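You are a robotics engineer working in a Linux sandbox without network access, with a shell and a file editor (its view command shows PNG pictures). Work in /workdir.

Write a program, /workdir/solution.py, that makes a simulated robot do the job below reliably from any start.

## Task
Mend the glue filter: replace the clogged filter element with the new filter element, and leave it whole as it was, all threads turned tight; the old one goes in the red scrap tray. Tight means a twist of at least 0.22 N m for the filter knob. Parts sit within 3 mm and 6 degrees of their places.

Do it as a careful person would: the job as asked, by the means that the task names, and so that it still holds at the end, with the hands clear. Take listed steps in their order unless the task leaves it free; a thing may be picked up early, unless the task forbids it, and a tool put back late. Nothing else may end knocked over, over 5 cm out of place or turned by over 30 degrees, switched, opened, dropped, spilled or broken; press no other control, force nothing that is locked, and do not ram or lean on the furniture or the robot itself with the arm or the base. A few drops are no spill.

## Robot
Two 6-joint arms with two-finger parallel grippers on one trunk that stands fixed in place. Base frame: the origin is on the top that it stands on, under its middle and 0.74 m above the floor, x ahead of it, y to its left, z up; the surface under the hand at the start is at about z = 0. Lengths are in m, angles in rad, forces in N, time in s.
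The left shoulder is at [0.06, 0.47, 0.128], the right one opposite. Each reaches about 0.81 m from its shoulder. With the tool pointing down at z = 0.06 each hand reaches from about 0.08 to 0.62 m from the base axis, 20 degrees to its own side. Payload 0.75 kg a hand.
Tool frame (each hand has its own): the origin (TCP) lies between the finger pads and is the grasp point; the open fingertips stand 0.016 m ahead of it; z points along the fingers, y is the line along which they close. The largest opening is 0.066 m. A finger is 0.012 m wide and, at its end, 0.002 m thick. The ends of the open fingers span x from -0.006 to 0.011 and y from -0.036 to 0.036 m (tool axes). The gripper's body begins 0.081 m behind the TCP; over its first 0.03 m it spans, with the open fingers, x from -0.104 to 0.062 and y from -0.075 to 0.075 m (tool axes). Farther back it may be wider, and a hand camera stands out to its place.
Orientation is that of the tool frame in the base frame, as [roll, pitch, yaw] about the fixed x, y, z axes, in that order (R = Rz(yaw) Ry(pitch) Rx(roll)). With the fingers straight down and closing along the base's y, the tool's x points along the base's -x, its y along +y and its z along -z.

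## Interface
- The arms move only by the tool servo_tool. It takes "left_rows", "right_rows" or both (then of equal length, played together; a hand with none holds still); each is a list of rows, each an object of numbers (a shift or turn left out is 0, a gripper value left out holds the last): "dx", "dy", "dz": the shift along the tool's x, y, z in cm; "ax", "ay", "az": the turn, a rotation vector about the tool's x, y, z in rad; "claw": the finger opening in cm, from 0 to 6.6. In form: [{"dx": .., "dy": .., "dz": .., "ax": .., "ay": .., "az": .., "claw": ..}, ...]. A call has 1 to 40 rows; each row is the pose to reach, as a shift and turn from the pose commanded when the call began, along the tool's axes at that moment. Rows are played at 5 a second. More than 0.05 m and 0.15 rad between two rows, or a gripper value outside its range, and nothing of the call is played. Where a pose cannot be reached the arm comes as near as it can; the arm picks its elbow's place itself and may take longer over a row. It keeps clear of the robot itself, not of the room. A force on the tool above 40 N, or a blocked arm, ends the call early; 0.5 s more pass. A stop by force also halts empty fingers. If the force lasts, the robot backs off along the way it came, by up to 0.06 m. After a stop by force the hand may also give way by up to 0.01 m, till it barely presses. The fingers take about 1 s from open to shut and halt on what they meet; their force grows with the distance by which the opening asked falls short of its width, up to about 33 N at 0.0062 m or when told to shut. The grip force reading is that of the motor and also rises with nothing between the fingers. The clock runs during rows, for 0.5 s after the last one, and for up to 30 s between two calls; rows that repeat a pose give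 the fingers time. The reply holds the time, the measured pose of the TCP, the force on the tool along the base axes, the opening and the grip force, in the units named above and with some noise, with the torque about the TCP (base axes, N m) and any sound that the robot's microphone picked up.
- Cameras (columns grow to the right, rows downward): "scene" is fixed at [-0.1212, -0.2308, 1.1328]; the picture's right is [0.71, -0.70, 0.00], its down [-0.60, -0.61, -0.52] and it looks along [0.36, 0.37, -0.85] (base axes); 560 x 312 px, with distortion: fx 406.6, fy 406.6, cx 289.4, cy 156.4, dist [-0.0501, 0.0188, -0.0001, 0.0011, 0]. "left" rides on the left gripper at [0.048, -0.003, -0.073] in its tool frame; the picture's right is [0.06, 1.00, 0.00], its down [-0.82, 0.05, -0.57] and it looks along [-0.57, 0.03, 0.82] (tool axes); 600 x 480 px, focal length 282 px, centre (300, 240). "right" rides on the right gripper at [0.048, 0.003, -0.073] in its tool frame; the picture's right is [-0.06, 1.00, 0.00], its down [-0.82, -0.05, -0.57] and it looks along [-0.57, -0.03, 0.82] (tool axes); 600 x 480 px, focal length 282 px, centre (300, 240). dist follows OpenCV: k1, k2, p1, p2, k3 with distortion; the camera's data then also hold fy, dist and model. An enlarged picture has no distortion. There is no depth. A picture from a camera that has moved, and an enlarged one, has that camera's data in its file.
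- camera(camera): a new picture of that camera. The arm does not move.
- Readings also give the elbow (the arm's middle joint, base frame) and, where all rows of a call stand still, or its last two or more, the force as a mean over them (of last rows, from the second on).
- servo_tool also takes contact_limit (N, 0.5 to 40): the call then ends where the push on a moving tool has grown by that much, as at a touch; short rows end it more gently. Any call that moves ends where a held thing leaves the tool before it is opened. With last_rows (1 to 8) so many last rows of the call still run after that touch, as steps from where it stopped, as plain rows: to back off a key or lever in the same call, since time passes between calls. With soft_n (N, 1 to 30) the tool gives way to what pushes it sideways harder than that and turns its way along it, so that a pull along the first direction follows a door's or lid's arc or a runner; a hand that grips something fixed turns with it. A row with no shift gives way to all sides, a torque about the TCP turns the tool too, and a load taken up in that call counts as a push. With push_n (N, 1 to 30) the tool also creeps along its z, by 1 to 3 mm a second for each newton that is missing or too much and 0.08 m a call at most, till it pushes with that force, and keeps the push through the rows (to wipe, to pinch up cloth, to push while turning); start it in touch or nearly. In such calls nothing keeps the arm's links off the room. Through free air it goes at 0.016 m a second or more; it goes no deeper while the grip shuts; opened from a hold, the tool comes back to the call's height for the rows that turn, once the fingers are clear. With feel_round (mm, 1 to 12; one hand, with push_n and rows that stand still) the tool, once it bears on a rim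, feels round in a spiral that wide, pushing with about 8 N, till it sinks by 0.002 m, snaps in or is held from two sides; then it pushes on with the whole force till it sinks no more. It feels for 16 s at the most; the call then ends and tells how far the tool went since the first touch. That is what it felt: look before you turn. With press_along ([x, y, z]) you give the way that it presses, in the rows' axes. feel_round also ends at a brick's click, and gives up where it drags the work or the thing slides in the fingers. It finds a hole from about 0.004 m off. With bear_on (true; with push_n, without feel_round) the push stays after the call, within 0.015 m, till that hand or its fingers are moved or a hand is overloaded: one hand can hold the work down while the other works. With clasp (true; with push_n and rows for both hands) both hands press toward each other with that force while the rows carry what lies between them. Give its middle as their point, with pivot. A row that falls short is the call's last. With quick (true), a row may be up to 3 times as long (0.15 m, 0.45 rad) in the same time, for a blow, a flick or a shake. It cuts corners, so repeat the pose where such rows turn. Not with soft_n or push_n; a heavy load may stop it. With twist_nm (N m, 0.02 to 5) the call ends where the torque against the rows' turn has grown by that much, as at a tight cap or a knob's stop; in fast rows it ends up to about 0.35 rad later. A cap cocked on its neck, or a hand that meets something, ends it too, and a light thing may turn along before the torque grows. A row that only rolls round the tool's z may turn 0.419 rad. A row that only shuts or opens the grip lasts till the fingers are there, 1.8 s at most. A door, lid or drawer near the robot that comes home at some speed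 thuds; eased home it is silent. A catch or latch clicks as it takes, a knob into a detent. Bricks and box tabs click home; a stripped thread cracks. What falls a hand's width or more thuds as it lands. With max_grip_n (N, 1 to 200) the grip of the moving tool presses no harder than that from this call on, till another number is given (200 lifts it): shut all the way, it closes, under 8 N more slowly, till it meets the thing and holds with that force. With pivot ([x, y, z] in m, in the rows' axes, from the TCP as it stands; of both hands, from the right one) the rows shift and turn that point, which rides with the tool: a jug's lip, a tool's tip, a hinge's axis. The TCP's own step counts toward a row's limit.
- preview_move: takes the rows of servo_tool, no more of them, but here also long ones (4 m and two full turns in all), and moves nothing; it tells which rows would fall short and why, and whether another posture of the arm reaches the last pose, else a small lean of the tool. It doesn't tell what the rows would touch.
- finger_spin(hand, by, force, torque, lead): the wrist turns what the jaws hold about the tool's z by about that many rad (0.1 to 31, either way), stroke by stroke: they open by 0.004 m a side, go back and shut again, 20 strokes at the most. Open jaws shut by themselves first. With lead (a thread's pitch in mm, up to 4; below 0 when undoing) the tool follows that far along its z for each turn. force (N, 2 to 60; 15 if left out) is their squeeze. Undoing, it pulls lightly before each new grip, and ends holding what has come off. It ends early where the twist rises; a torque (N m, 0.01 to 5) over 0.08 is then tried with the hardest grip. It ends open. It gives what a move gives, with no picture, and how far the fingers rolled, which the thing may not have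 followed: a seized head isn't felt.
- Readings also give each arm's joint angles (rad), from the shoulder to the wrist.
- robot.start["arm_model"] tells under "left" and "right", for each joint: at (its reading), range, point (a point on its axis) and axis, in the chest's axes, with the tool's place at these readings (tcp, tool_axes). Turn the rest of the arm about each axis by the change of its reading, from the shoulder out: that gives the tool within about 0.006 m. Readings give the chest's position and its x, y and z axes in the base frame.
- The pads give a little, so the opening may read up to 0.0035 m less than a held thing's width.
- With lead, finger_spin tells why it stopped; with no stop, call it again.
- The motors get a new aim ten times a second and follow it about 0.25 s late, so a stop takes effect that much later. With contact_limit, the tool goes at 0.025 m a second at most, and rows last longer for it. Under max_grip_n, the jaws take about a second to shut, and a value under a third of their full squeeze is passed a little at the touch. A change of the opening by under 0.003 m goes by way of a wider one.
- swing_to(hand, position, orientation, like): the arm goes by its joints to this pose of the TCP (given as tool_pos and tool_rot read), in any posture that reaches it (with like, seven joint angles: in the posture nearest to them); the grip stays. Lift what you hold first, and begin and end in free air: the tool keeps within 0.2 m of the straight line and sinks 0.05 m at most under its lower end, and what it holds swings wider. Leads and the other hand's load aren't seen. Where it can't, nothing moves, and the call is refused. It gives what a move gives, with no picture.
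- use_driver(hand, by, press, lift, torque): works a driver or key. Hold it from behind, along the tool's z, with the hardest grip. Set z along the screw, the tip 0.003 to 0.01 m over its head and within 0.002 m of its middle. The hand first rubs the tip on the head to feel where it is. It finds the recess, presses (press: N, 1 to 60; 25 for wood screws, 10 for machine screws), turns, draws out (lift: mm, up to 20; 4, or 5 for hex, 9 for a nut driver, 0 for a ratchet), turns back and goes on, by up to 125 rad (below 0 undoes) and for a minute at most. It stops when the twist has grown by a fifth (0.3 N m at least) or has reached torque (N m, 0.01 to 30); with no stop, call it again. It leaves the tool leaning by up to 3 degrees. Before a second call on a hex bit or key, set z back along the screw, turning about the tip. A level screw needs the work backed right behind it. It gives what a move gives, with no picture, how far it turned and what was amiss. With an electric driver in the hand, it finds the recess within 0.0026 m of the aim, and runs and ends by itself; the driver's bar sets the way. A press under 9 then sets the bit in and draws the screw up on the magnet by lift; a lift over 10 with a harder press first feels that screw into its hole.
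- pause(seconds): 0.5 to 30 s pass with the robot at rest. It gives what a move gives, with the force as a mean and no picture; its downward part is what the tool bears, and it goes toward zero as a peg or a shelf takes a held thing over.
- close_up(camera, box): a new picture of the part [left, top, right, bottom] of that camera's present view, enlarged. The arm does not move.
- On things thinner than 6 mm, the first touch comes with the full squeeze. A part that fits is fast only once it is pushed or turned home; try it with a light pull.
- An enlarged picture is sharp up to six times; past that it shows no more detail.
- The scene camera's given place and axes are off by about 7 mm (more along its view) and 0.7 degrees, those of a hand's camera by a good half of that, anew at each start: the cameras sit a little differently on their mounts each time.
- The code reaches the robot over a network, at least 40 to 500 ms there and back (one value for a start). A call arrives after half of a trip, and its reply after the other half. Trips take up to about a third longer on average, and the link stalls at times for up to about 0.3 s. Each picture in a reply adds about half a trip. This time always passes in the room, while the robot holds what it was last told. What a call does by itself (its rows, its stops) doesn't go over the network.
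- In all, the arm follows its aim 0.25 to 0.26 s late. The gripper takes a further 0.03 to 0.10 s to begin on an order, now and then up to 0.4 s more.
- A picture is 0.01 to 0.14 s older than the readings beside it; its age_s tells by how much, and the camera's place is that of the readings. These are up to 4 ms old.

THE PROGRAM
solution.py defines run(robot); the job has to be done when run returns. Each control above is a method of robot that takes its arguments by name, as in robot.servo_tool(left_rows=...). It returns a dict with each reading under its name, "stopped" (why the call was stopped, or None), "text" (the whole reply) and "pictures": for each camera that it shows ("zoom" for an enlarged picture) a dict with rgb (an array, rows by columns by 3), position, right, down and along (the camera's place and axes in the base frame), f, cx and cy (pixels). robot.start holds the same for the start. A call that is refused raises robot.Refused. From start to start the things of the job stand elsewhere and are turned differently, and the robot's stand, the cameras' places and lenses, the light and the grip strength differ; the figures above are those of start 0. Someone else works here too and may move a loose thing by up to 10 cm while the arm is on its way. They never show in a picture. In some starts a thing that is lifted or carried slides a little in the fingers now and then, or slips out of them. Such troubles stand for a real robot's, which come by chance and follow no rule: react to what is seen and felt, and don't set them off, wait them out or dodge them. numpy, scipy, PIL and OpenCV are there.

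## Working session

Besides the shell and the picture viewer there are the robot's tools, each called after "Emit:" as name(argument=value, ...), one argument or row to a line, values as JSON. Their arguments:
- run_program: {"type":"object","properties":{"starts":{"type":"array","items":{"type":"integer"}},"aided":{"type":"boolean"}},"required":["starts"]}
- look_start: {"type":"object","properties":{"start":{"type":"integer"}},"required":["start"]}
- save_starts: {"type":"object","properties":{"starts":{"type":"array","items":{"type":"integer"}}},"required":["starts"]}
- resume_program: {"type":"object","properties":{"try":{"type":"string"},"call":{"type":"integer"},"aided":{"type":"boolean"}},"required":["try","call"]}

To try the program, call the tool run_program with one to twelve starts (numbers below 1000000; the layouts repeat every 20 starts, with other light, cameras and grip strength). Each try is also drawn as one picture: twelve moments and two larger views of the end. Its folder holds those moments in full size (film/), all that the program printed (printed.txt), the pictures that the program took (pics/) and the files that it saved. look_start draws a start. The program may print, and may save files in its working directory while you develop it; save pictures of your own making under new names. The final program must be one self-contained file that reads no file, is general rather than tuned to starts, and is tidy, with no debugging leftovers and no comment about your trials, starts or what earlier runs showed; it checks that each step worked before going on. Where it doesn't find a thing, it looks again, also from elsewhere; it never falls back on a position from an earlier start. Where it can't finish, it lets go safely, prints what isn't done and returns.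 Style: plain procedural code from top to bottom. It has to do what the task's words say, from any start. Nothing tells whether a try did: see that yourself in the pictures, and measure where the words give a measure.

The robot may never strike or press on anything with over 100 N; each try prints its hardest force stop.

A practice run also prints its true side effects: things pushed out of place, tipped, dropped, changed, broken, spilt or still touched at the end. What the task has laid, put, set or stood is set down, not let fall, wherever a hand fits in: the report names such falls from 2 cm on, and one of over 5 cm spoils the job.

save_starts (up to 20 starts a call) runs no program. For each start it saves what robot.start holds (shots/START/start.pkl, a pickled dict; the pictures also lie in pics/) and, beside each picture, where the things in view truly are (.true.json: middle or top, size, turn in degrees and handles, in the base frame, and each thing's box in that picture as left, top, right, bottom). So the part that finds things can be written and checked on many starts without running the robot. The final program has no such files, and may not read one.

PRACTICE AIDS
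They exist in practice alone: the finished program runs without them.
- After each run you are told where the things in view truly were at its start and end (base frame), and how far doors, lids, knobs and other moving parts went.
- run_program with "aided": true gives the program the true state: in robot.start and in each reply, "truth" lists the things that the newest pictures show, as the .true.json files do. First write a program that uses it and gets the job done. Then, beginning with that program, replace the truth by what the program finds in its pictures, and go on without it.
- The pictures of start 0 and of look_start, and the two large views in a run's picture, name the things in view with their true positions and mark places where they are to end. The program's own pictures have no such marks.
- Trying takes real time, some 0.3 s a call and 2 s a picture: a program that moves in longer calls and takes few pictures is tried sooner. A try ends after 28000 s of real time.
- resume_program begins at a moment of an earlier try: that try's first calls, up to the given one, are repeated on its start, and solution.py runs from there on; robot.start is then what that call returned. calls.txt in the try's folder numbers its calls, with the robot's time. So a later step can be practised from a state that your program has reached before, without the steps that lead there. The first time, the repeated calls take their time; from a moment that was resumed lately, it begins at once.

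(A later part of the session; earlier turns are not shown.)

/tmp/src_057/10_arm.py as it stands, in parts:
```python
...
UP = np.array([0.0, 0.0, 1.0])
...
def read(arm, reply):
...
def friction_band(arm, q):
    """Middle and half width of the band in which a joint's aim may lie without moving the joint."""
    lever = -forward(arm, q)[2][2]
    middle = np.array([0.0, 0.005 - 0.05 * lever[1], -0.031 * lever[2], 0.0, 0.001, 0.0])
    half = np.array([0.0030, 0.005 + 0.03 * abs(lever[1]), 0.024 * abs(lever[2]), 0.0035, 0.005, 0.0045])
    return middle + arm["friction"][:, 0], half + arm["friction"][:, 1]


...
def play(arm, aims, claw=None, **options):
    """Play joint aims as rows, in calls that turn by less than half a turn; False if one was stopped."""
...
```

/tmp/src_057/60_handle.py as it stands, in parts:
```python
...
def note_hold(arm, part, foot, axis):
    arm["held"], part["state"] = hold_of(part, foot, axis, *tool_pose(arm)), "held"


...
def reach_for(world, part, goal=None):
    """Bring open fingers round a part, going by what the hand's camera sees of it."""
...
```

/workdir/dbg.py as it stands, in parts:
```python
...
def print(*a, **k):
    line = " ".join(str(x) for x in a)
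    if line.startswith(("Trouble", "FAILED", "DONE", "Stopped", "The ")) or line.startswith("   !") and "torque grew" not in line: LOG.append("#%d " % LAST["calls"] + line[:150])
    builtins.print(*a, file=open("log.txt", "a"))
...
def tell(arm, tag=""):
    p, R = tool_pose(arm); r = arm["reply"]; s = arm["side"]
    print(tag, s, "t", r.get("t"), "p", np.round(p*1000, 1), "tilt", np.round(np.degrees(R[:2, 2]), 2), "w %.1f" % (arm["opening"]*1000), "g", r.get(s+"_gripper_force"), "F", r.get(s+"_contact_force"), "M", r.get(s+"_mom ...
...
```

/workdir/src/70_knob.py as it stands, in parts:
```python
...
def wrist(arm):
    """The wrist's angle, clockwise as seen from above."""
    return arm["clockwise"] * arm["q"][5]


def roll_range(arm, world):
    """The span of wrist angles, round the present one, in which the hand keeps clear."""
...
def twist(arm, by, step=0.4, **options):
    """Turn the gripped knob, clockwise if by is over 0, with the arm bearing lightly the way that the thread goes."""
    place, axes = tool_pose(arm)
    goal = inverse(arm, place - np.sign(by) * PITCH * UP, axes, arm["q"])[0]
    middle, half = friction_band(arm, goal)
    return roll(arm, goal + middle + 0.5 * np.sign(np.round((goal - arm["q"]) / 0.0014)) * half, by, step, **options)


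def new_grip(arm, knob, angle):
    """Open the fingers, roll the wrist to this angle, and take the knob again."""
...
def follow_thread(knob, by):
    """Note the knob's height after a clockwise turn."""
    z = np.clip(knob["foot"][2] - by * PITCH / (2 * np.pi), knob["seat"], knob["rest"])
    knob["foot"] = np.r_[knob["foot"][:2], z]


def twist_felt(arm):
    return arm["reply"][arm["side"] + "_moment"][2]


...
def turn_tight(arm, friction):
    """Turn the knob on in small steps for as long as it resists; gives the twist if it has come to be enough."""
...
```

View /workdir/runs/057_start208/film.png

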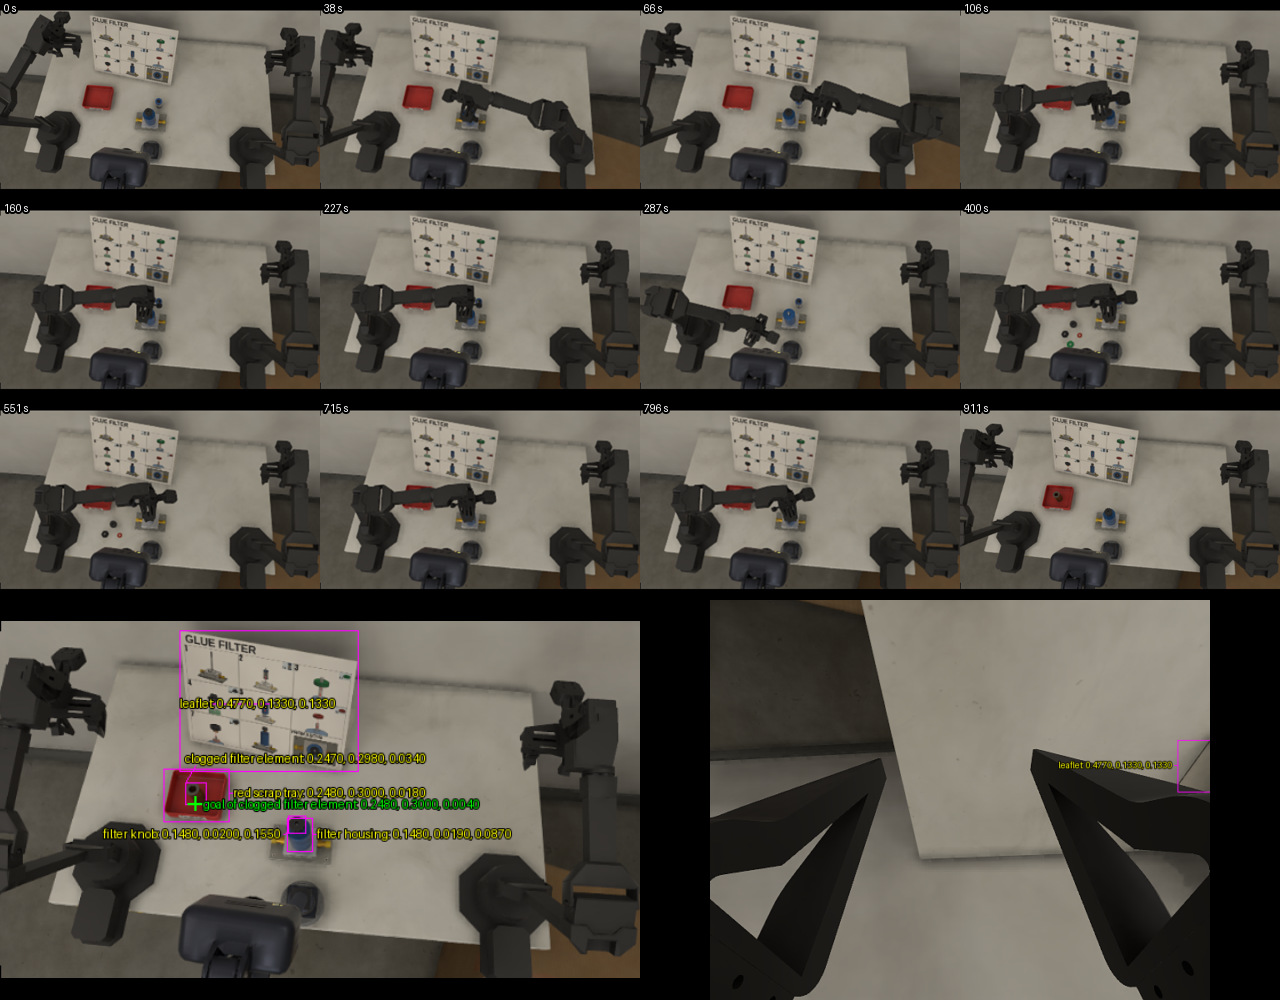

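Emit:
run_program(
  starts=[210,211,212,213,214,215,216,217,218,219],
)

```text
start 210: the program ran to its end; ended at 955 s after 393 calls; force stops 0; side effects: none; picture: runs/058_start210/film.png
truly, at the start (base frame, m): new filter element middle [0.054, -0.165, 0.03], turned -135.0 degrees; filter housing middle [0.148, 0.02, 0.087], turned -90.0 degrees; filter knob middle [0.148, 0.02, 0.155], turned -90.0 degrees; red scrap tray top [0.248, 0.3, 0.004], turned -90.0 degrees; red scrap tray middle [0.248, 0.3, 0.018], turned -90.0 degrees; leaflet middle [0.398, -0.048, 0.133], turned -97.0 degrees
truly, at the end (base frame, m): filter housing middle [0.148, 0.02, 0.087], turned 179.0 degrees; filter knob middle [0.148, 0.02, 0.155], turned 149.0 degrees; clogged filter element middle [0.242, 0.292, 0.034], turned -52.0 degrees; red scrap tray top [0.248, 0.3, 0.004], turned -90.0 degrees; red scrap tray middle [0.248, 0.3, 0.018], turned -90.0 degrees
The filter has its new element and is tight at 0.40 N m; the old one is in the tray.

start 211: the program ran to its end; ended at 830 s after 410 calls; force stops 0; side effects: none; picture: runs/058_start211/film.png
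truly, at the start (base frame, m): new filter element middle [0.209, -0.196, 0.03], turned -21.0 degrees; filter housing middle [0.148, 0.02, 0.087], turned -90.0 degrees; fibre washer middle [0.148, 0.02, 0.141], turned -90.0 degrees; filter knob middle [0.148, 0.02, 0.155], turned -90.0 degrees; red scrap tray top [0.248, 0.3, 0.004], turned -90.0 degrees; leaflet middle [0.501, -0.07, 0.133], turned -91.0 degrees; red scrap tray middle [0.248, 0.3, 0.018], turned -90.0 degrees
truly, at the end (base frame, m): filter housing middle [0.148, 0.019, 0.087], turned -90.0 degrees; fibre washer middle [0.148, 0.02, 0.141], turned -90.0 degrees; filter knob middle [0.148, 0.02, 0.155], turned 169.0 degrees; clogged filter element middle [0.244, 0.299, 0.034], turned -52.0 degrees; red scrap tray top [0.248, 0.3, 0.004], turned -90.0 degrees; red scrap tray middle [0.248, 0.3, 0.018], turned -90.0 degrees
The filter has its new element and is tight at 0.35 N m; the old one is in the tray.

start 212: the program ran to its end; ended at 910 s after 405 calls; force stops 0; side effects: none; picture: runs/058_start212/film.png
truly, at the start (base frame, m): new filter element middle [0.098, -0.131, 0.03], turned 96.0 degrees; filter housing middle [0.148, 0.02, 0.087], turned -90.0 degrees; filter knob middle [0.148, 0.02, 0.155], turned -90.0 degrees; red scrap tray top [0.248, 0.3, 0.004], turned -90.0 degrees; red scrap tray middle [0.248, 0.3, 0.018], turned -90.0 degrees; leaflet middle [0.44, -0.019, 0.133], turned -94.0 degrees
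truly, at the end (base frame, m): filter housing middle [0.148, 0.02, 0.087], turned -89.0 degrees; fibre washer middle [0.148, 0.02, 0.141], turned -91.0 degrees; filter knob middle [0.148, 0.02, 0.155], turned 146.0 degrees; clogged filter element middle [0.249, 0.297, 0.034], turned -52.0 degrees; red scrap tray top [0.248, 0.3, 0.004], turned -90.0 degrees; red scrap tray middle [0.248, 0.3, 0.018], turned -90.0 degrees
The filter has its new element and is tight at 0.36 N m; the old one is in the tray.

start 213: the program ran to its end; ended at 862 s after 426 calls; force stops 0; side effects: none; picture: runs/058_start213/film.png
truly, at the start (base frame, m): new filter element middle [0.245, 0.086, 0.03], turned 99.0 degrees; filter housing middle [0.148, 0.02, 0.087], turned -90.0 degrees; filter knob middle [0.148, 0.02, 0.155], turned -90.0 degrees; red scrap tray top [0.248, 0.3, 0.004], turned -90.0 degrees; red scrap tray middle [0.248, 0.3, 0.018], turned -90.0 degrees
truly, at the end (base frame, m): filter housing middle [0.147, 0.021, 0.087], turned -90.0 degrees; filter knob middle [0.148, 0.02, 0.155], turned 159.0 degrees; clogged filter element middle [0.242, 0.301, 0.034], turned -53.0 degrees; red scrap tray top [0.248, 0.3, 0.004], turned -90.0 degrees; red scrap tray middle [0.248, 0.3, 0.018], turned -90.0 degrees
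The filter has its new element and is tight at 0.38 N m; the old one is in the tray.

start 214: the program ran to its end; ended at 914 s after 411 calls; force stops 0; side effects: none; picture: runs/058_start214/film.png
truly, at the start (base frame, m): new filter element middle [0.291, 0.023, 0.03], turned 38.0 degrees; filter housing middle [0.148, 0.02, 0.087], turned -90.0 degrees; fibre washer middle [0.148, 0.02, 0.141], turned -90.0 degrees; filter knob middle [0.148, 0.02, 0.155], turned -90.0 degrees; red scrap tray top [0.248, 0.3, 0.004], turned -90.0 degrees; red scrap tray middle [0.248, 0.3, 0.018], turned -90.0 degrees
truly, at the end (base frame, m): filter housing middle [0.148, 0.02, 0.087], turned -91.0 degrees; fibre washer middle [0.148, 0.021, 0.141], turned -92.0 degrees; filter knob middle [0.148, 0.02, 0.155], turned 157.0 degrees; clogged filter element middle [0.244, 0.3, 0.034], turned -55.0 degrees; red scrap tray top [0.248, 0.3, 0.004], turned -90.0 degrees; red scrap tray middle [0.248, 0.3, 0.018], turned -90.0 degrees
Trouble: the gasket is not where it was
The filter has its new element and is tight at 0.41 N m; the old one is in the tray.

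start 215: the program ran to its end; ended at 1040 s after 478 calls; force stops 0; side effects: none; picture: runs/058_start215/film.png
truly, at the start (base frame, m): new filter element middle [0.292, -0.32, 0.03], turned -49.0 degrees; filter housing middle [0.148, 0.02, 0.087], turned -90.0 degrees; fibre washer middle [0.148, 0.02, 0.141], turned -90.0 degrees; filter knob middle [0.148, 0.02, 0.155], turned -90.0 degrees; red scrap tray top [0.248, 0.3, 0.004], turned -90.0 degrees; leaflet middle [0.48, 0.144, 0.133], turned -105.0 degrees; red scrap tray middle [0.248, 0.3, 0.018], turned -90.0 degrees
truly, at the end (base frame, m): filter housing middle [0.148, 0.02, 0.087], turned -90.0 degrees; fibre washer middle [0.148, 0.02, 0.141], turned -92.0 degrees; filter knob middle [0.148, 0.02, 0.155], turned 155.0 degrees; clogged filter element middle [0.244, 0.299, 0.034], turned -54.0 degrees; red scrap tray top [0.248, 0.3, 0.004], turned -90.0 degrees; red scrap tray middle [0.248, 0.3, 0.018], turned -90.0 degrees; leaflet middle [0.48, 0.144, 0.133], turned -105.0 degrees
Trouble: the new element is not where it was
The filter has its new element and is tight at 0.47 N m; the old one is in the tray.

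start 216: the program ran to its end; ended at 862 s after 419 calls; force stops 0; side effects: none; picture: runs/058_start216/film.png
truly, at the start (base frame, m): new filter element middle [0.129, -0.149, 0.03], turned -164.0 degrees; filter housing middle [0.148, 0.02, 0.087], turned -90.0 degrees; filter knob middle [0.148, 0.02, 0.155], turned -90.0 degrees; red scrap tray top [0.248, 0.3, 0.004], turned -90.0 degrees; red scrap tray middle [0.248, 0.3, 0.018], turned -90.0 degrees; leaflet middle [0.433, -0.033, 0.133], turned -92.0 degrees
truly, at the end (base frame, m): filter housing middle [0.148, 0.02, 0.087], turned -158.0 degrees; filter knob middle [0.148, 0.02, 0.155], turned 69.0 degrees; clogged filter element middle [0.245, 0.3, 0.034], turned -53.0 degrees; red scrap tray top [0.248, 0.3, 0.004], turned -90.0 degrees; red scrap tray middle [0.248, 0.3, 0.018], turned -90.0 degrees
The filter has its new element and is tight at 0.33 N m; the old one is in the tray.

start 217: the program ran to its end; ended at 1003 s after 427 calls; force stops 0; side effects: none; picture: runs/058_start217/film.png
truly, at the start (base frame, m): new filter element middle [0.09, -0.184, 0.03], turned -88.0 degrees; filter housing middle [0.148, -0.03, 0.087], turned -90.0 degrees; filter knob middle [0.148, -0.03, 0.155], turned -90.0 degrees; red scrap tray top [0.248, 0.25, 0.004], turned -90.0 degrees; leaflet middle [0.393, -0.114, 0.133], turned -99.0 degrees; red scrap tray middle [0.248, 0.25, 0.018], turned -90.0 degrees
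truly, at the end (base frame, m): filter housing middle [0.148, -0.029, 0.087], turned -45.0 degrees; filter knob middle [0.148, -0.03, 0.155], turned 152.0 degrees; clogged filter element middle [0.246, 0.248, 0.034], turned -58.0 degrees; red scrap tray middle [0.248, 0.25, 0.018], turned -90.0 degrees; leaflet middle [0.393, -0.114, 0.133], turned -99.0 degrees
Trouble: the housing is not where it was
The filter has its new element and is tight at 0.33 N m; the old one is in the tray.

start 218: the program ran to its end; ended at 821 s after 404 calls; force stops 0; side effects: none; picture: runs/058_start218/film.png
truly, at the start (base frame, m): new filter element middle [0.168, -0.152, 0.03], turned -47.0 degrees; filter housing middle [0.148, 0.02, 0.087], turned -90.0 degrees; filter knob middle [0.148, 0.02, 0.155], turned -90.0 degrees; red scrap tray top [0.248, 0.3, 0.004], turned -90.0 degrees; leaflet middle [0.44, 0.04, 0.133], turned -87.0 degrees; red scrap tray middle [0.248, 0.3, 0.018], turned -90.0 degrees
truly, at the end (base frame, m): filter housing middle [0.149, 0.02, 0.087], turned -90.0 degrees; filter knob middle [0.148, 0.02, 0.155], turned 171.0 degrees; clogged filter element middle [0.243, 0.3, 0.034], turned -52.0 degrees; red scrap tray top [0.248, 0.3, 0.004], turned -90.0 degrees; red scrap tray middle [0.248, 0.3, 0.018], turned -90.0 degrees
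The filter has its new element and is tight at 0.37 N m; the old one is in the tray.

start 219: the program ran to its end; ended at 825 s after 416 calls; force stops 0; side effects: none; picture: runs/058_start219/film.png
truly, at the start (base frame, m): new filter element middle [0.287, 0.016, 0.03], turned 85.0 degrees; filter housing middle [0.148, 0.02, 0.087], turned -90.0 degrees; filter knob middle [0.148, 0.02, 0.155], turned -90.0 degrees; red scrap tray top [0.248, 0.3, 0.004], turned -90.0 degrees; red scrap tray middle [0.248, 0.3, 0.018], turned -90.0 degrees; leaflet middle [0.501, 0.083, 0.133], turned -88.0 degrees
truly, at the end (base frame, m): filter housing middle [0.148, 0.021, 0.087], turned -90.0 degrees; fibre washer middle [0.148, 0.02, 0.141], turned -93.0 degrees; filter knob middle [0.148, 0.02, 0.155], turned 161.0 degrees; clogged filter element middle [0.248, 0.297, 0.034], turned -53.0 degrees; red scrap tray top [0.248, 0.3, 0.004], turned -90.0 degrees; red scrap tray middle [0.248, 0.3, 0.018], turned -90.0 degrees
The filter has its new element and is tight at 0.36 N m; the old one is in the tray.
```

```bash
cd /workdir && ls runs/058_start210/pics | tail -30 | tr '\n' ' '; ls runs/058_start210/film; cat > t_final.py <<'EOF'
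import glob, cv2, numpy as np, os, re
dirs = sorted(glob.glob("runs/057_start2*")) + sorted(glob.glob("runs/058_start2*"))
inner, ends = [], []
for d in dirs:
    best = []
    for f in sorted(glob.glob(d + "/pics/*zoom*.png")):
        im = cv2.imread(f).astype(int)
        b, g, r = im[..., 0], im[..., 1], im[..., 2]
        green = ((g > r + 25) & (g > b + 8)).mean()
        best.append((f, green))
    last = [f for f, gr in best if gr > 0.004][-1]
    im = cv2.resize(cv2.imread(last), (300, 240), interpolation=cv2.INTER_AREA)
    cv2.putText(im, d[-3:] + " " + os.path.basename(last)[:3], (4, 18), 0, 0.6, (0, 255, 255), 2)
    inner.append(im)
    film = cv2.imread(d + "/film.png")[400:600, 960:1280]
    film = cv2.resize(film, (384, 240), interpolation=cv2.INTER_CUBIC)
    cv2.putText(film, d[-3:], (320, 22), 0, 0.6, (0, 255, 255), 2)
    ends.append(film)
grid = lambda ims, n: np.vstack([np.hstack(ims[i:i + n]) for i in range(0, len(ims), n)])
cv2.imwrite("v/final_inner.png", grid(inner, 5)); cv2.imwrite("v/final_ends.png", grid(ends, 4))
EOF
python3 t_final.py
```

```text
339_zoom.json 339_zoom.png 341_zoom.json 341_zoom.png 345_zoom.json 345_zoom.png 349_zoom.json 349_zoom.png 351_left.json 351_left.png 353_zoom.json 353_zoom.png 356_zoom.json 356_zoom.png 359_zoom.json 359_zoom.png 361_zoom.json 361_zoom.png 365_zoom.json 365_zoom.png 369_zoom.json 369_zoom.png 371_zoom.json 371_zoom.png 442_zoom.json 442_zoom.png 444_left.json 444_left.png 445_zoom.json 445_zoom.png 00_0s.png
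01_42s.png
02_70s.png
03_108s.png
04_162s.png
05_226s.png
06_295s.png
07_411s.png
08_569s.png
09_739s.png
10_820s.png
11_955s.png
```

View /workdir/v/final_inner.png

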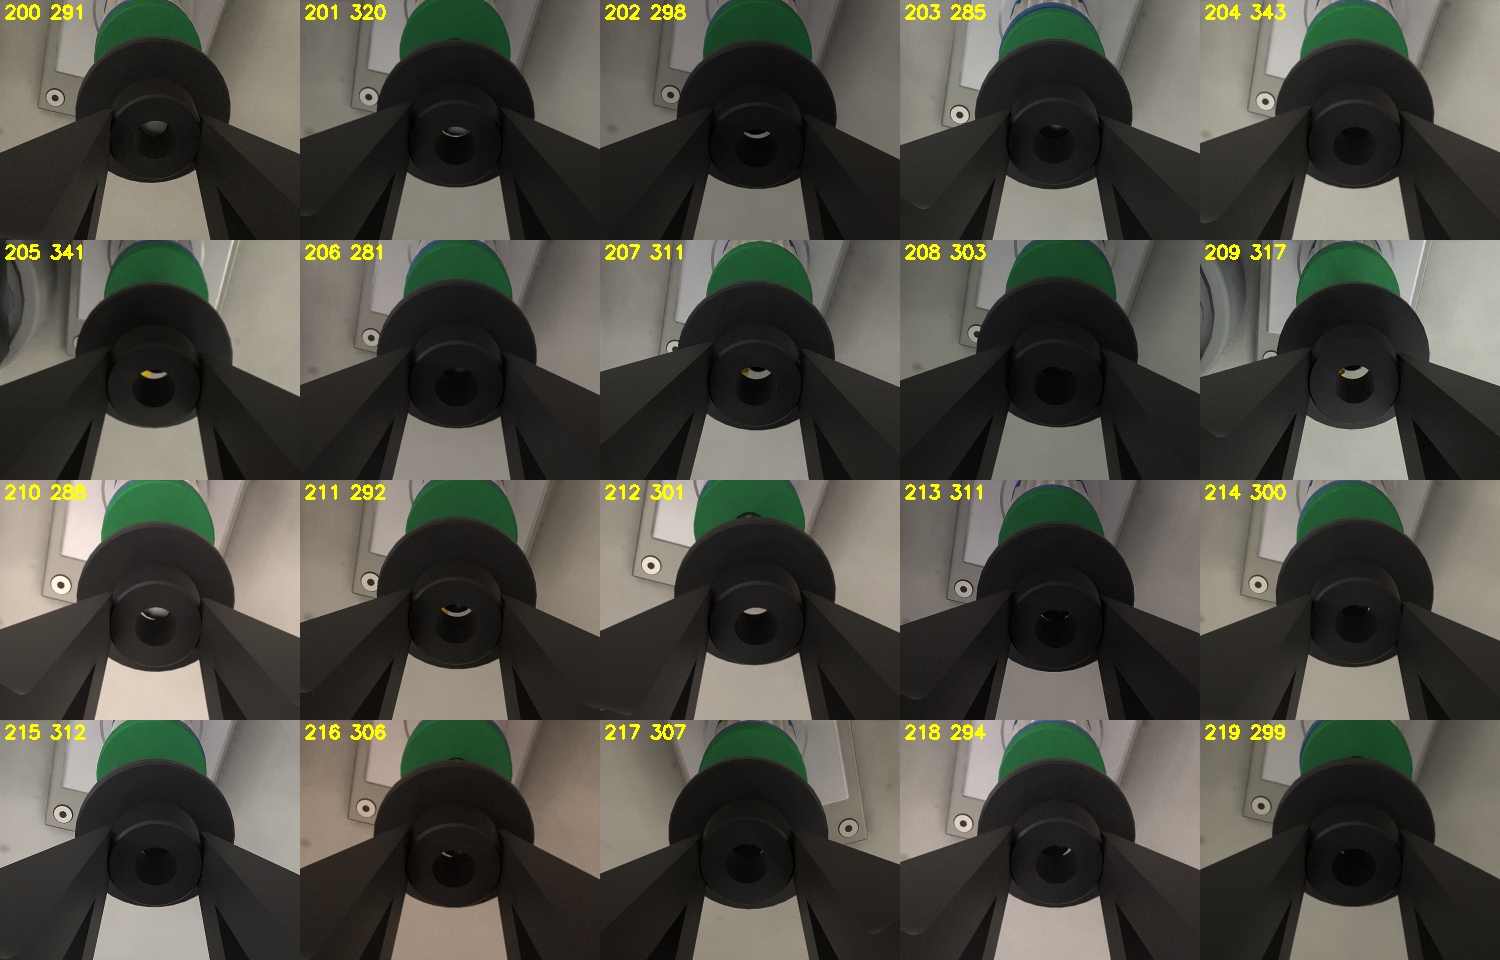

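View /workdir/v/final_ends.png

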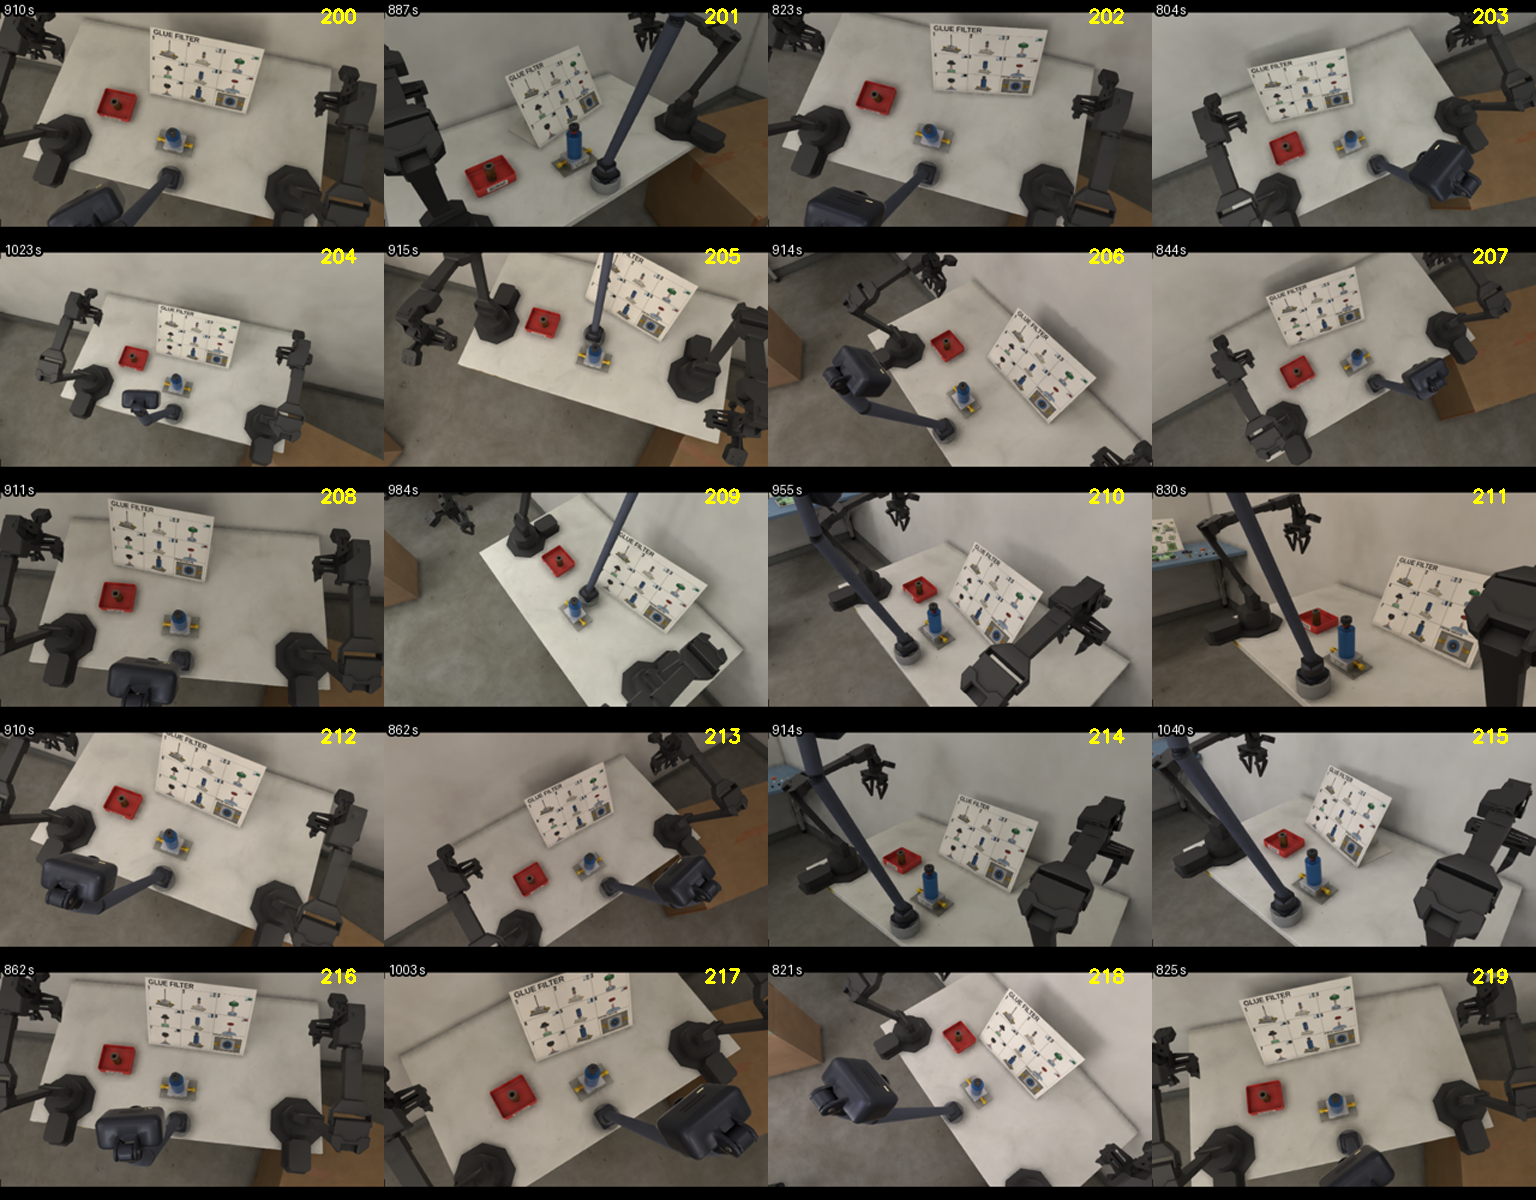

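```bash
cd /workdir && cat > solution.py <<'EOF'
def run(robot):
    print(robot.start["stopped"])
    print(robot.start["text"][:1800])
EOF
```

```text
(no output)
```

Emit:
resume_program(
  try="runs/057_start208",
  call=376,
)

```text
start 208: the program ran to its end; ended at 803 s after 0 calls; force stops 0; side effects: ft knob is still touched; picture: runs/059_start208/film.png
truly, at the start (base frame, m): new filter element middle [0.239, -0.012, 0.03], turned -77.0 degrees; filter housing middle [0.148, 0.02, 0.087], turned -90.0 degrees; filter knob middle [0.148, 0.02, 0.155], turned -90.0 degrees; red scrap tray top [0.248, 0.3, 0.004], turned -90.0 degrees; red scrap tray middle [0.248, 0.3, 0.018], turned -90.0 degrees; leaflet middle [0.477, 0.133, 0.133], turned -98.0 degrees
truly, at the end (base frame, m): filter housing middle [0.148, 0.019, 0.087], turned -90.0 degrees; filter knob middle [0.148, 0.02, 0.158], turned -74.0 degrees; red scrap tray middle [0.248, 0.3, 0.018], turned -90.0 degrees; leaflet middle [0.477, 0.133, 0.133], turned -98.0 degrees
stopped in row 9 (left hand): the torque grew by the amount asked; the commanded pose is now the measured one
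t: 803.0
left_tool_pos: [0.1531, 0.0288, 0.1765]
left_tool_rot: [3.106, -0.033, -2.728]
left_contact_force: [-0.2, 1.2, 0.2]
left_moment: [0.02, -0.08, 0.0]
left_gripper_width: 0.034
left_gripper_force: 33.3
left_joint angles: [1.346, 0.342, 0.0, 1.278, 0.038, 1.55, 1.756]
left_elbow: [0.095, 0.317, 0.3911]
right_tool_pos: [0.2723, -0.4659, 0.2875]
right_tool_rot: [3.127, -0.028, -3.131]
right_contact_force: [-0.1, 0.2, 0.4]
right_moment: [0.01, 0.0, 0.01]
right_gripper_width: 0.0659
right_gripper_force: 0.0
right_joint angles: [0.005, -0.445, 0.0, 1.806, 0.014, 1.81, -0.002]
right_elbow: [-0.016, -0.47, 0.424]
left joints allow a turn about the tool's z of: [4.712, -1.222]
chest position: [-0.0, 0.0, 0.1279]
chest axes: [[1.0, 0.0, 0.0], [0.0, 1.0, 0.0], [0.0, 0.0, 1.0]]
stopped in row 9 (left hand): the torque grew by the amount asked; the commanded pose is now the measured one
```

Emit:
resume_program(
  try="runs/057_start208",
  call=407,
)

```text
start 208: the program ran to its end; ended at 861 s after 0 calls; force stops 0; side effects: ft knob is still touched; picture: runs/060_start208/film.png
truly, at the start (base frame, m): new filter element middle [0.239, -0.012, 0.03], turned -77.0 degrees; filter housing middle [0.148, 0.02, 0.087], turned -90.0 degrees; filter knob middle [0.148, 0.02, 0.155], turned -90.0 degrees; red scrap tray top [0.248, 0.3, 0.004], turned -90.0 degrees; red scrap tray middle [0.248, 0.3, 0.018], turned -90.0 degrees; leaflet middle [0.477, 0.133, 0.133], turned -98.0 degrees
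truly, at the end (base frame, m): filter housing middle [0.148, 0.019, 0.087], turned -90.0 degrees; filter knob middle [0.148, 0.02, 0.155], turned -158.0 degrees; clogged filter element middle [0.247, 0.298, 0.034], turned -53.0 degrees; red scrap tray top [0.248, 0.3, 0.004], turned -90.0 degrees; red scrap tray middle [0.248, 0.3, 0.018], turned -90.0 degrees; leaflet middle [0.477, 0.133, 0.133], turned -98.0 degrees
stopped in row 15 (left hand): the torque grew by the amount asked; the commanded pose is now the measured one
t: 860.5
left_tool_pos: [0.1536, 0.0278, 0.1749]
left_tool_rot: [-3.109, -0.018, 1.972]
left_contact_force: [0.4, -0.9, 4.6]
left_moment: [0.21, -0.14, -0.03]
left_gripper_width: 0.0348
left_gripper_force: 33.3
left_joint angles: [1.347, 0.335, 0.0, 1.295, 0.035, 1.524, 0.175]
left_elbow: [0.094, 0.319, 0.3921]
right_tool_pos: [0.2723, -0.4659, 0.2874]
right_tool_rot: [3.127, -0.028, -3.131]
right_contact_force: [-0.1, 0.2, 0.4]
right_moment: [0.01, 0.0, 0.01]
right_gripper_width: 0.0659
right_gripper_force: 0.0
right_joint angles: [0.005, -0.445, 0.0, 1.806, 0.014, 1.81, -0.002]
right_elbow: [-0.016, -0.47, 0.424]
left joints allow a turn about the tool's z of: [3.142, -2.793]
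chest position: [-0.0, 0.0, 0.1279]
chest axes: [[1.0, 0.0, 0.0], [0.0, 1.0, 0.0], [0.0, 0.0, 1.0]]
stopped in row 15 (left hand): the torque grew by the amount asked; the commanded pose is now the measured one
```

Emit:
resume_program(
  try="runs/057_start208",
  call=422,
)

```text
start 208: the program ran to its end; ended at 883 s after 0 calls; force stops 1, the hardest at 54 N; side effects: ft knob is still touched; picture: runs/061_start208/film.png
truly, at the start (base frame, m): new filter element middle [0.239, -0.012, 0.03], turned -77.0 degrees; filter housing middle [0.148, 0.02, 0.087], turned -90.0 degrees; filter knob middle [0.148, 0.02, 0.155], turned -90.0 degrees; red scrap tray top [0.248, 0.3, 0.004], turned -90.0 degrees; red scrap tray middle [0.248, 0.3, 0.018], turned -90.0 degrees; leaflet middle [0.477, 0.133, 0.133], turned -98.0 degrees
truly, at the end (base frame, m): filter housing middle [0.148, 0.019, 0.087], turned -90.0 degrees; filter knob middle [0.148, 0.02, 0.155], turned 154.0 degrees; clogged filter element middle [0.247, 0.298, 0.034], turned -53.0 degrees; red scrap tray top [0.248, 0.3, 0.004], turned -90.0 degrees; red scrap tray middle [0.248, 0.3, 0.018], turned -90.0 degrees; leaflet middle [0.477, 0.133, 0.133], turned -98.0 degrees
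stopped in row 14 (left hand): the force on the tool passed its limit at 54 N (the readings are from after the stop); the commanded pose is now the measured one
t: 883.3
left_tool_pos: [0.1357, 0.0446, 0.1737]
left_tool_rot: [3.12, -0.115, 2.443]
left_contact_force: [-1.2, 5.4, 1.0]
left_moment: [0.15, 0.02, 0.01]
left_gripper_width: 0.0
left_gripper_force: 23.2
left_joint angles: [1.37, 0.328, 0.0, 1.312, 0.056, 1.604, 0.668]
left_elbow: [0.091, 0.32, 0.3931]
right_tool_pos: [0.2723, -0.466, 0.2874]
right_tool_rot: [3.127, -0.028, -3.131]
right_contact_force: [-0.1, 0.2, 0.4]
right_moment: [0.01, 0.0, 0.01]
right_gripper_width: 0.0659
right_gripper_force: 0.0
right_joint angles: [0.005, -0.445, 0.0, 1.806, 0.014, 1.81, -0.002]
right_elbow: [-0.016, -0.471, 0.424]
left joints allow a turn about the tool's z of: [3.665, -2.269]
chest position: [-0.0, -0.0001, 0.1279]
chest axes: [[1.0, -0.0001, 0.0], [0.0001, 1.0, 0.0], [0.0, 0.0, 1.0]]
stops so far: 1, the hardest at 54 N
stopped in row 14 (left hand): the force on the tool passed its limit at 54 N (the readings are from after the stop); the commanded pose is now the measured one
```

```bash
cd /workdir && cat > solution.py <<'EOF'
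def run(robot):
    def show(r):
        print(r["t"], r["left_tool_pos"], r["left_tool_rot"], "q6", r["left_joint angles"][-1], "F", r["left_contact_force"], "M", r["left_moment"], "w", r["left_gripper_width"], r["left_gripper_force"], r["stopped"])
    show(robot.start)
    robot.camera(camera="left")
    for k in range(15):
        r = robot.servo_tool(left_rows=[{"az": 0.2, "dz": 0.1 if k == 0 else 0.0}])
        show(r)
        if k % 3 == 2: robot.camera(camera="left")
        if r["stopped"] or r["left_gripper_width"] < 0.025: break
EOF
```

```text
(no output)
```

Emit:
resume_program(
  try="runs/057_start208",
  call=421,
)

```text
start 208: the program ran to its end; ended at 892 s after 14 calls; force stops 0; side effects: ft knob is still touched; picture: runs/062_start208/film.png
truly, at the start (base frame, m): new filter element middle [0.239, -0.012, 0.03], turned -77.0 degrees; filter housing middle [0.148, 0.02, 0.087], turned -90.0 degrees; filter knob middle [0.148, 0.02, 0.155], turned -90.0 degrees; red scrap tray top [0.248, 0.3, 0.004], turned -90.0 degrees; red scrap tray middle [0.248, 0.3, 0.018], turned -90.0 degrees; leaflet middle [0.477, 0.133, 0.133], turned -98.0 degrees
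truly, at the end (base frame, m): filter housing middle [0.148, 0.019, 0.087], turned -90.0 degrees; fibre washer middle [0.148, 0.02, 0.141], turned -93.0 degrees; filter knob middle [0.148, 0.02, 0.155], turned 149.0 degrees; red scrap tray middle [0.248, 0.3, 0.018], turned -90.0 degrees; leaflet middle [0.477, 0.133, 0.133], turned -98.0 degrees
879.9 [0.1531, 0.0291, 0.1735] [3.098, 0.017, -1.676] q6 2.81 F [1.1, -2.8, 0.2] M [0.07, 0.0, -0.02] w 0.0338 33.1 None
881.1 [0.1531, 0.0291, 0.1735] [3.095, 0.009, -1.856] q6 2.63 F [0.7, -1.1, 0.2] M [0.32, 0.16, 0.2] w 0.0338 33.1 None
882.0 [0.1532, 0.0291, 0.1734] [3.094, 0.0, -2.044] q6 2.442 F [1.0, -4.3, 5.3] M [0.32, 0.15, 0.37] w 0.0338 33.0 None
882.9 [0.1532, 0.029, 0.1734] [3.094, -0.011, -2.226] q6 2.258 F [0.3, -3.2, 1.3] M [0.12, -0.01, 0.64] w 0.034 32.7 None
884.2 [0.1527, 0.0281, 0.1732] [3.098, -0.024, -2.422] q6 2.061 F [-1.0, -6.2, 1.8] M [0.11, 0.0, 0.68] w 0.0343 32.7 None
885.1 [0.1495, 0.0271, 0.1735] [3.109, -0.033, -2.648] q6 1.843 F [-1.7, -4.2, -0.2] M [-0.22, 0.06, 0.4] w 0.034 32.9 None
886.1 [0.1458, 0.0263, 0.1733] [3.115, -0.047, -2.852] q6 1.644 F [-2.5, -5.5, 0.5] M [-0.36, -0.1, 0.42] w 0.0329 29.9 None
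887.4 [0.1431, 0.0277, 0.1736] [3.117, -0.058, -3.07] q6 1.429 F [-5.8, 3.0, 0.2] M [-0.16, 0.1, 0.05] w 0.0316 24.7 None
888.3 [0.1401, 0.0294, 0.1735] [3.119, -0.068, 3.031] q6 1.251 F [-9.7, 5.9, 1.7] M [-0.12, -0.08, 0.43] w 0.0294 26.4 None
889.7 [0.1376, 0.0329, 0.1735] [3.117, -0.082, 2.807] q6 1.03 F [-10.3, 17.3, 2.7] M [-0.06, 0.02, 0.23] w 0.0251 32.5 None
891.5 [0.1365, 0.0375, 0.1737] [3.124, -0.094, 2.601] q6 0.824 F [-13.6, 26.3, 4.8] M [0.03, 0.01, 0.2] w 0.02 30.5 None
```

```bash
cd /workdir && ls src && f=$(grep -l "^def screw_on" src/*.py) && echo $f && sed -n '/^def turn_tight/,$p' $f; cat e4.py; cat final.py; ls runs | grep -E "^05[56]" | tr '\n' ' '; grep "^==" runs/$(ls runs | grep ^056 | head -1)/log.txt
```

```text
00_head.py
05_parts.py
10_arm.py
20_vision.py
30_room.py
40_calib.py
50_find.py
60_handle.py
70_knob.py
80_job.py
src/70_knob.py
def turn_tight(arm, friction):
    """Turn the knob on in small steps for as long as it resists; gives the twist if it has come to be enough."""
    firm = 0
    for count in range(20):
        roll(arm, arm["aim"], 0.01 if firm else 0.05)
        tell(arm, "tighten")
        felt = twist_felt(arm) - friction
        firm = firm + 1 if felt > TIGHT else 0
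        if firm == 2 or count >= 3 and felt < 0.05:
            break
    return felt if firm == 2 else 0.0


def screw_on(world, knob):
    """Run the knob down stroke by stroke, and turn it tight where it meets resistance."""
    arm = reach_for(world, knob)
    low, high = roll_range(arm, world)
    idle, knob["twist"] = [], 0.0
    for _ in range(int(80 / max(high - low, 1.0)) + 4):
        new_grip(arm, knob, low)
        near_seat = knob["foot"][2] < knob["seat"] + 0.003
        if twist(arm, high - low, 0.2 if near_seat else 0.4, twist_nm=0.2 if near_seat else 0.3):
            idle.append(twist_felt(arm))
        follow_thread(knob, wrist(arm) - low)
        tell(arm, "screwed %.1f" % (knob["foot"][2] * 1000))
        friction = np.clip(np.median(idle), 0.05, 0.2) if idle else 0.1
        if arm["stopped"] or twist_felt(arm) > friction + 0.1:
            new_grip(arm, knob, max(low, min(wrist(arm), high - 1.2)))
            knob["twist"] = turn_tight(arm, friction)
            if knob["twist"]:
                break
    play(arm, [arm["q"] + friction_band(arm, arm["q"])[0]])
    note_hold(arm, knob, knob["foot"], UP)
    let_go(arm, "on rod")
    if not knob["twist"] or not find_on_rod(arm, world, knob) or knob["foot"][2] > knob["seat"] + 0.0025:
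        raise RuntimeError("the knob is not tight on its seat")

def run(robot):
    spy(robot)
    world = restore(robot, *RESUME)
    try:
        for k, (step, name, words) in list(enumerate(STEPS))[FROM:TO]:
            persist(world, step, world["parts"][name]); checkpoint(world, "%d %s" % (k, words))
        print("DONE")
    except (RuntimeError, LookupError) as e:
        print("FAILED", e)
    finally: dump(site=world["site"], arms={a["side"]: {k: v for k, v in a.items() if k not in ("robot", "views", "reply")} for a in world["arms"]})
    summary()
import glob, re, ast, sys
text = "".join(open(f).read() for f in sorted(glob.glob("/workdir/src/*.py")))
out = []
for line in text.split("\n"):
    s = line.strip()
    if re.match(r"(trace|keep|note|tell|tell_hold|tell_miss|spy|checkpoint|wrap_up)\(", s):
        continue
    if s.startswith("print(") and not re.match(r'print\("(Trouble|The |Stopped)', s):
        continue
    out.append(line)
text = "\n".join(out)
ast.parse(text)
open(sys.argv[1] if len(sys.argv) > 1 else "/workdir/solution.py", "w").write(text)
print(len(out), "lines; long:", [(i + 1, len(l)) for i, l in enumerate(out) if len(l) > 120])
055_start125 055_start129 055_start133 055_start143 055_start144 055_start154 055_start155 055_start156 055_start157 055_start158 055_start159 055_start163 056_start115 056_start116 056_start117 056_start118 056_start119 056_start127 056_start144 056_start146 056_start147 056_start148 056_start167 056_start168 == ready: call 52
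== taking off the knob: call 117
== taking off the washer: call 130
== taking off the housing: call 143
== taking off the disc: call 156
== taking off the gasket: call 169
== putting the old element in the tray: call 182
== putting on the new element: call 209
== putting on the gasket: call 235
== putting on the disc: call 255
== putting on the housing: call 290
== putting on the washer: call 309
== putting on the knob: call 328
== tightening the knob: call 427
== a last look into the tray: call 430
```

```bash
cd /workdir && python3 - <<'EOF'
p = "src/70_knob.py"
s = open(p).read()
old = s[s.index("def screw_on"):s.index("    play(arm, [arm[\"q\"] + friction_band(arm, arm[\"q\"])[0]])\n    note_hold(arm, knob, knob[\"foot\"], UP)")]
new = '''def idle_twist(readings):
    """What the wrist's friction shows as a twist while the knob runs freely."""
    return np.clip(np.median(readings), 0.05, 0.2) if readings else 0.1


def run_down(arm, knob, by, readings):
    """Turn the gripped knob on; whether it met resistance. Near its seat the twist is felt after every short turn,
    since fingers that keep turning on a tight knob walk off it."""
    near_seat = knob["foot"][2] < knob["seat"] + 0.003
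    turns = int(by / 0.4) + 1 if near_seat else 1
    for _ in range(turns):
        start = wrist(arm)
        if twist(arm, by / turns, 0.2 if near_seat else 0.4, twist_nm=0.3):
            readings.append(twist_felt(arm))
        follow_thread(knob, wrist(arm) - start)
        tell(arm, "screwed %.1f" % (knob["foot"][2] * 1000))
        if arm["stopped"] or twist_felt(arm) > idle_twist(readings) + 0.1:
            return True
    return False


def screw_on(world, knob):
    """Run the knob down stroke by stroke, and turn it tight where it meets resistance."""
    arm = reach_for(world, knob)
    low, high = roll_range(arm, world)
    readings, knob["twist"] = [], 0.0
    for _ in range(int(80 / max(high - low, 1.0)) + 4):
        new_grip(arm, knob, low)
        if run_down(arm, knob, high - low, readings):
            new_grip(arm, knob, max(low, min(wrist(arm), high - 1.2)))
            knob["twist"] = turn_tight(arm, idle_twist(readings))
            if knob["twist"]:
                break
'''
open(p, "w").write(s.replace(old, new))
EOF
ls runs | grep ^056 | head -1; ./res.sh 056_start115 328 12 14
```

```text
056_start115
```

Emit:
resume_program(
  try="runs/056_start115",
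  call=328,
  aided=true,
)

```text
start 115: the program ran to its end; ended at 958 s after 113 calls; force stops 0; side effects: none; picture: runs/063_start115/film.png
truly, at the start (base frame, m): new filter element middle [0.292, -0.32, 0.03], turned -49.0 degrees; filter housing middle [0.148, 0.02, 0.087], turned -90.0 degrees; fibre washer middle [0.148, 0.02, 0.141], turned -90.0 degrees; filter knob middle [0.148, 0.02, 0.155], turned -90.0 degrees; red scrap tray top [0.248, 0.3, 0.004], turned -90.0 degrees; leaflet middle [0.48, 0.144, 0.133], turned -105.0 degrees; red scrap tray middle [0.248, 0.3, 0.018], turned -90.0 degrees
truly, at the end (base frame, m): filter housing middle [0.148, 0.021, 0.087], turned -90.0 degrees; fibre washer middle [0.148, 0.02, 0.141], turned -92.0 degrees; filter knob middle [0.148, 0.02, 0.155], turned 155.0 degrees; clogged filter element middle [0.248, 0.298, 0.034], turned -54.0 degrees; red scrap tray middle [0.248, 0.3, 0.018], turned -90.0 degrees; leaflet middle [0.48, 0.144, 0.133], turned -105.0 degrees
#441 DONE
```

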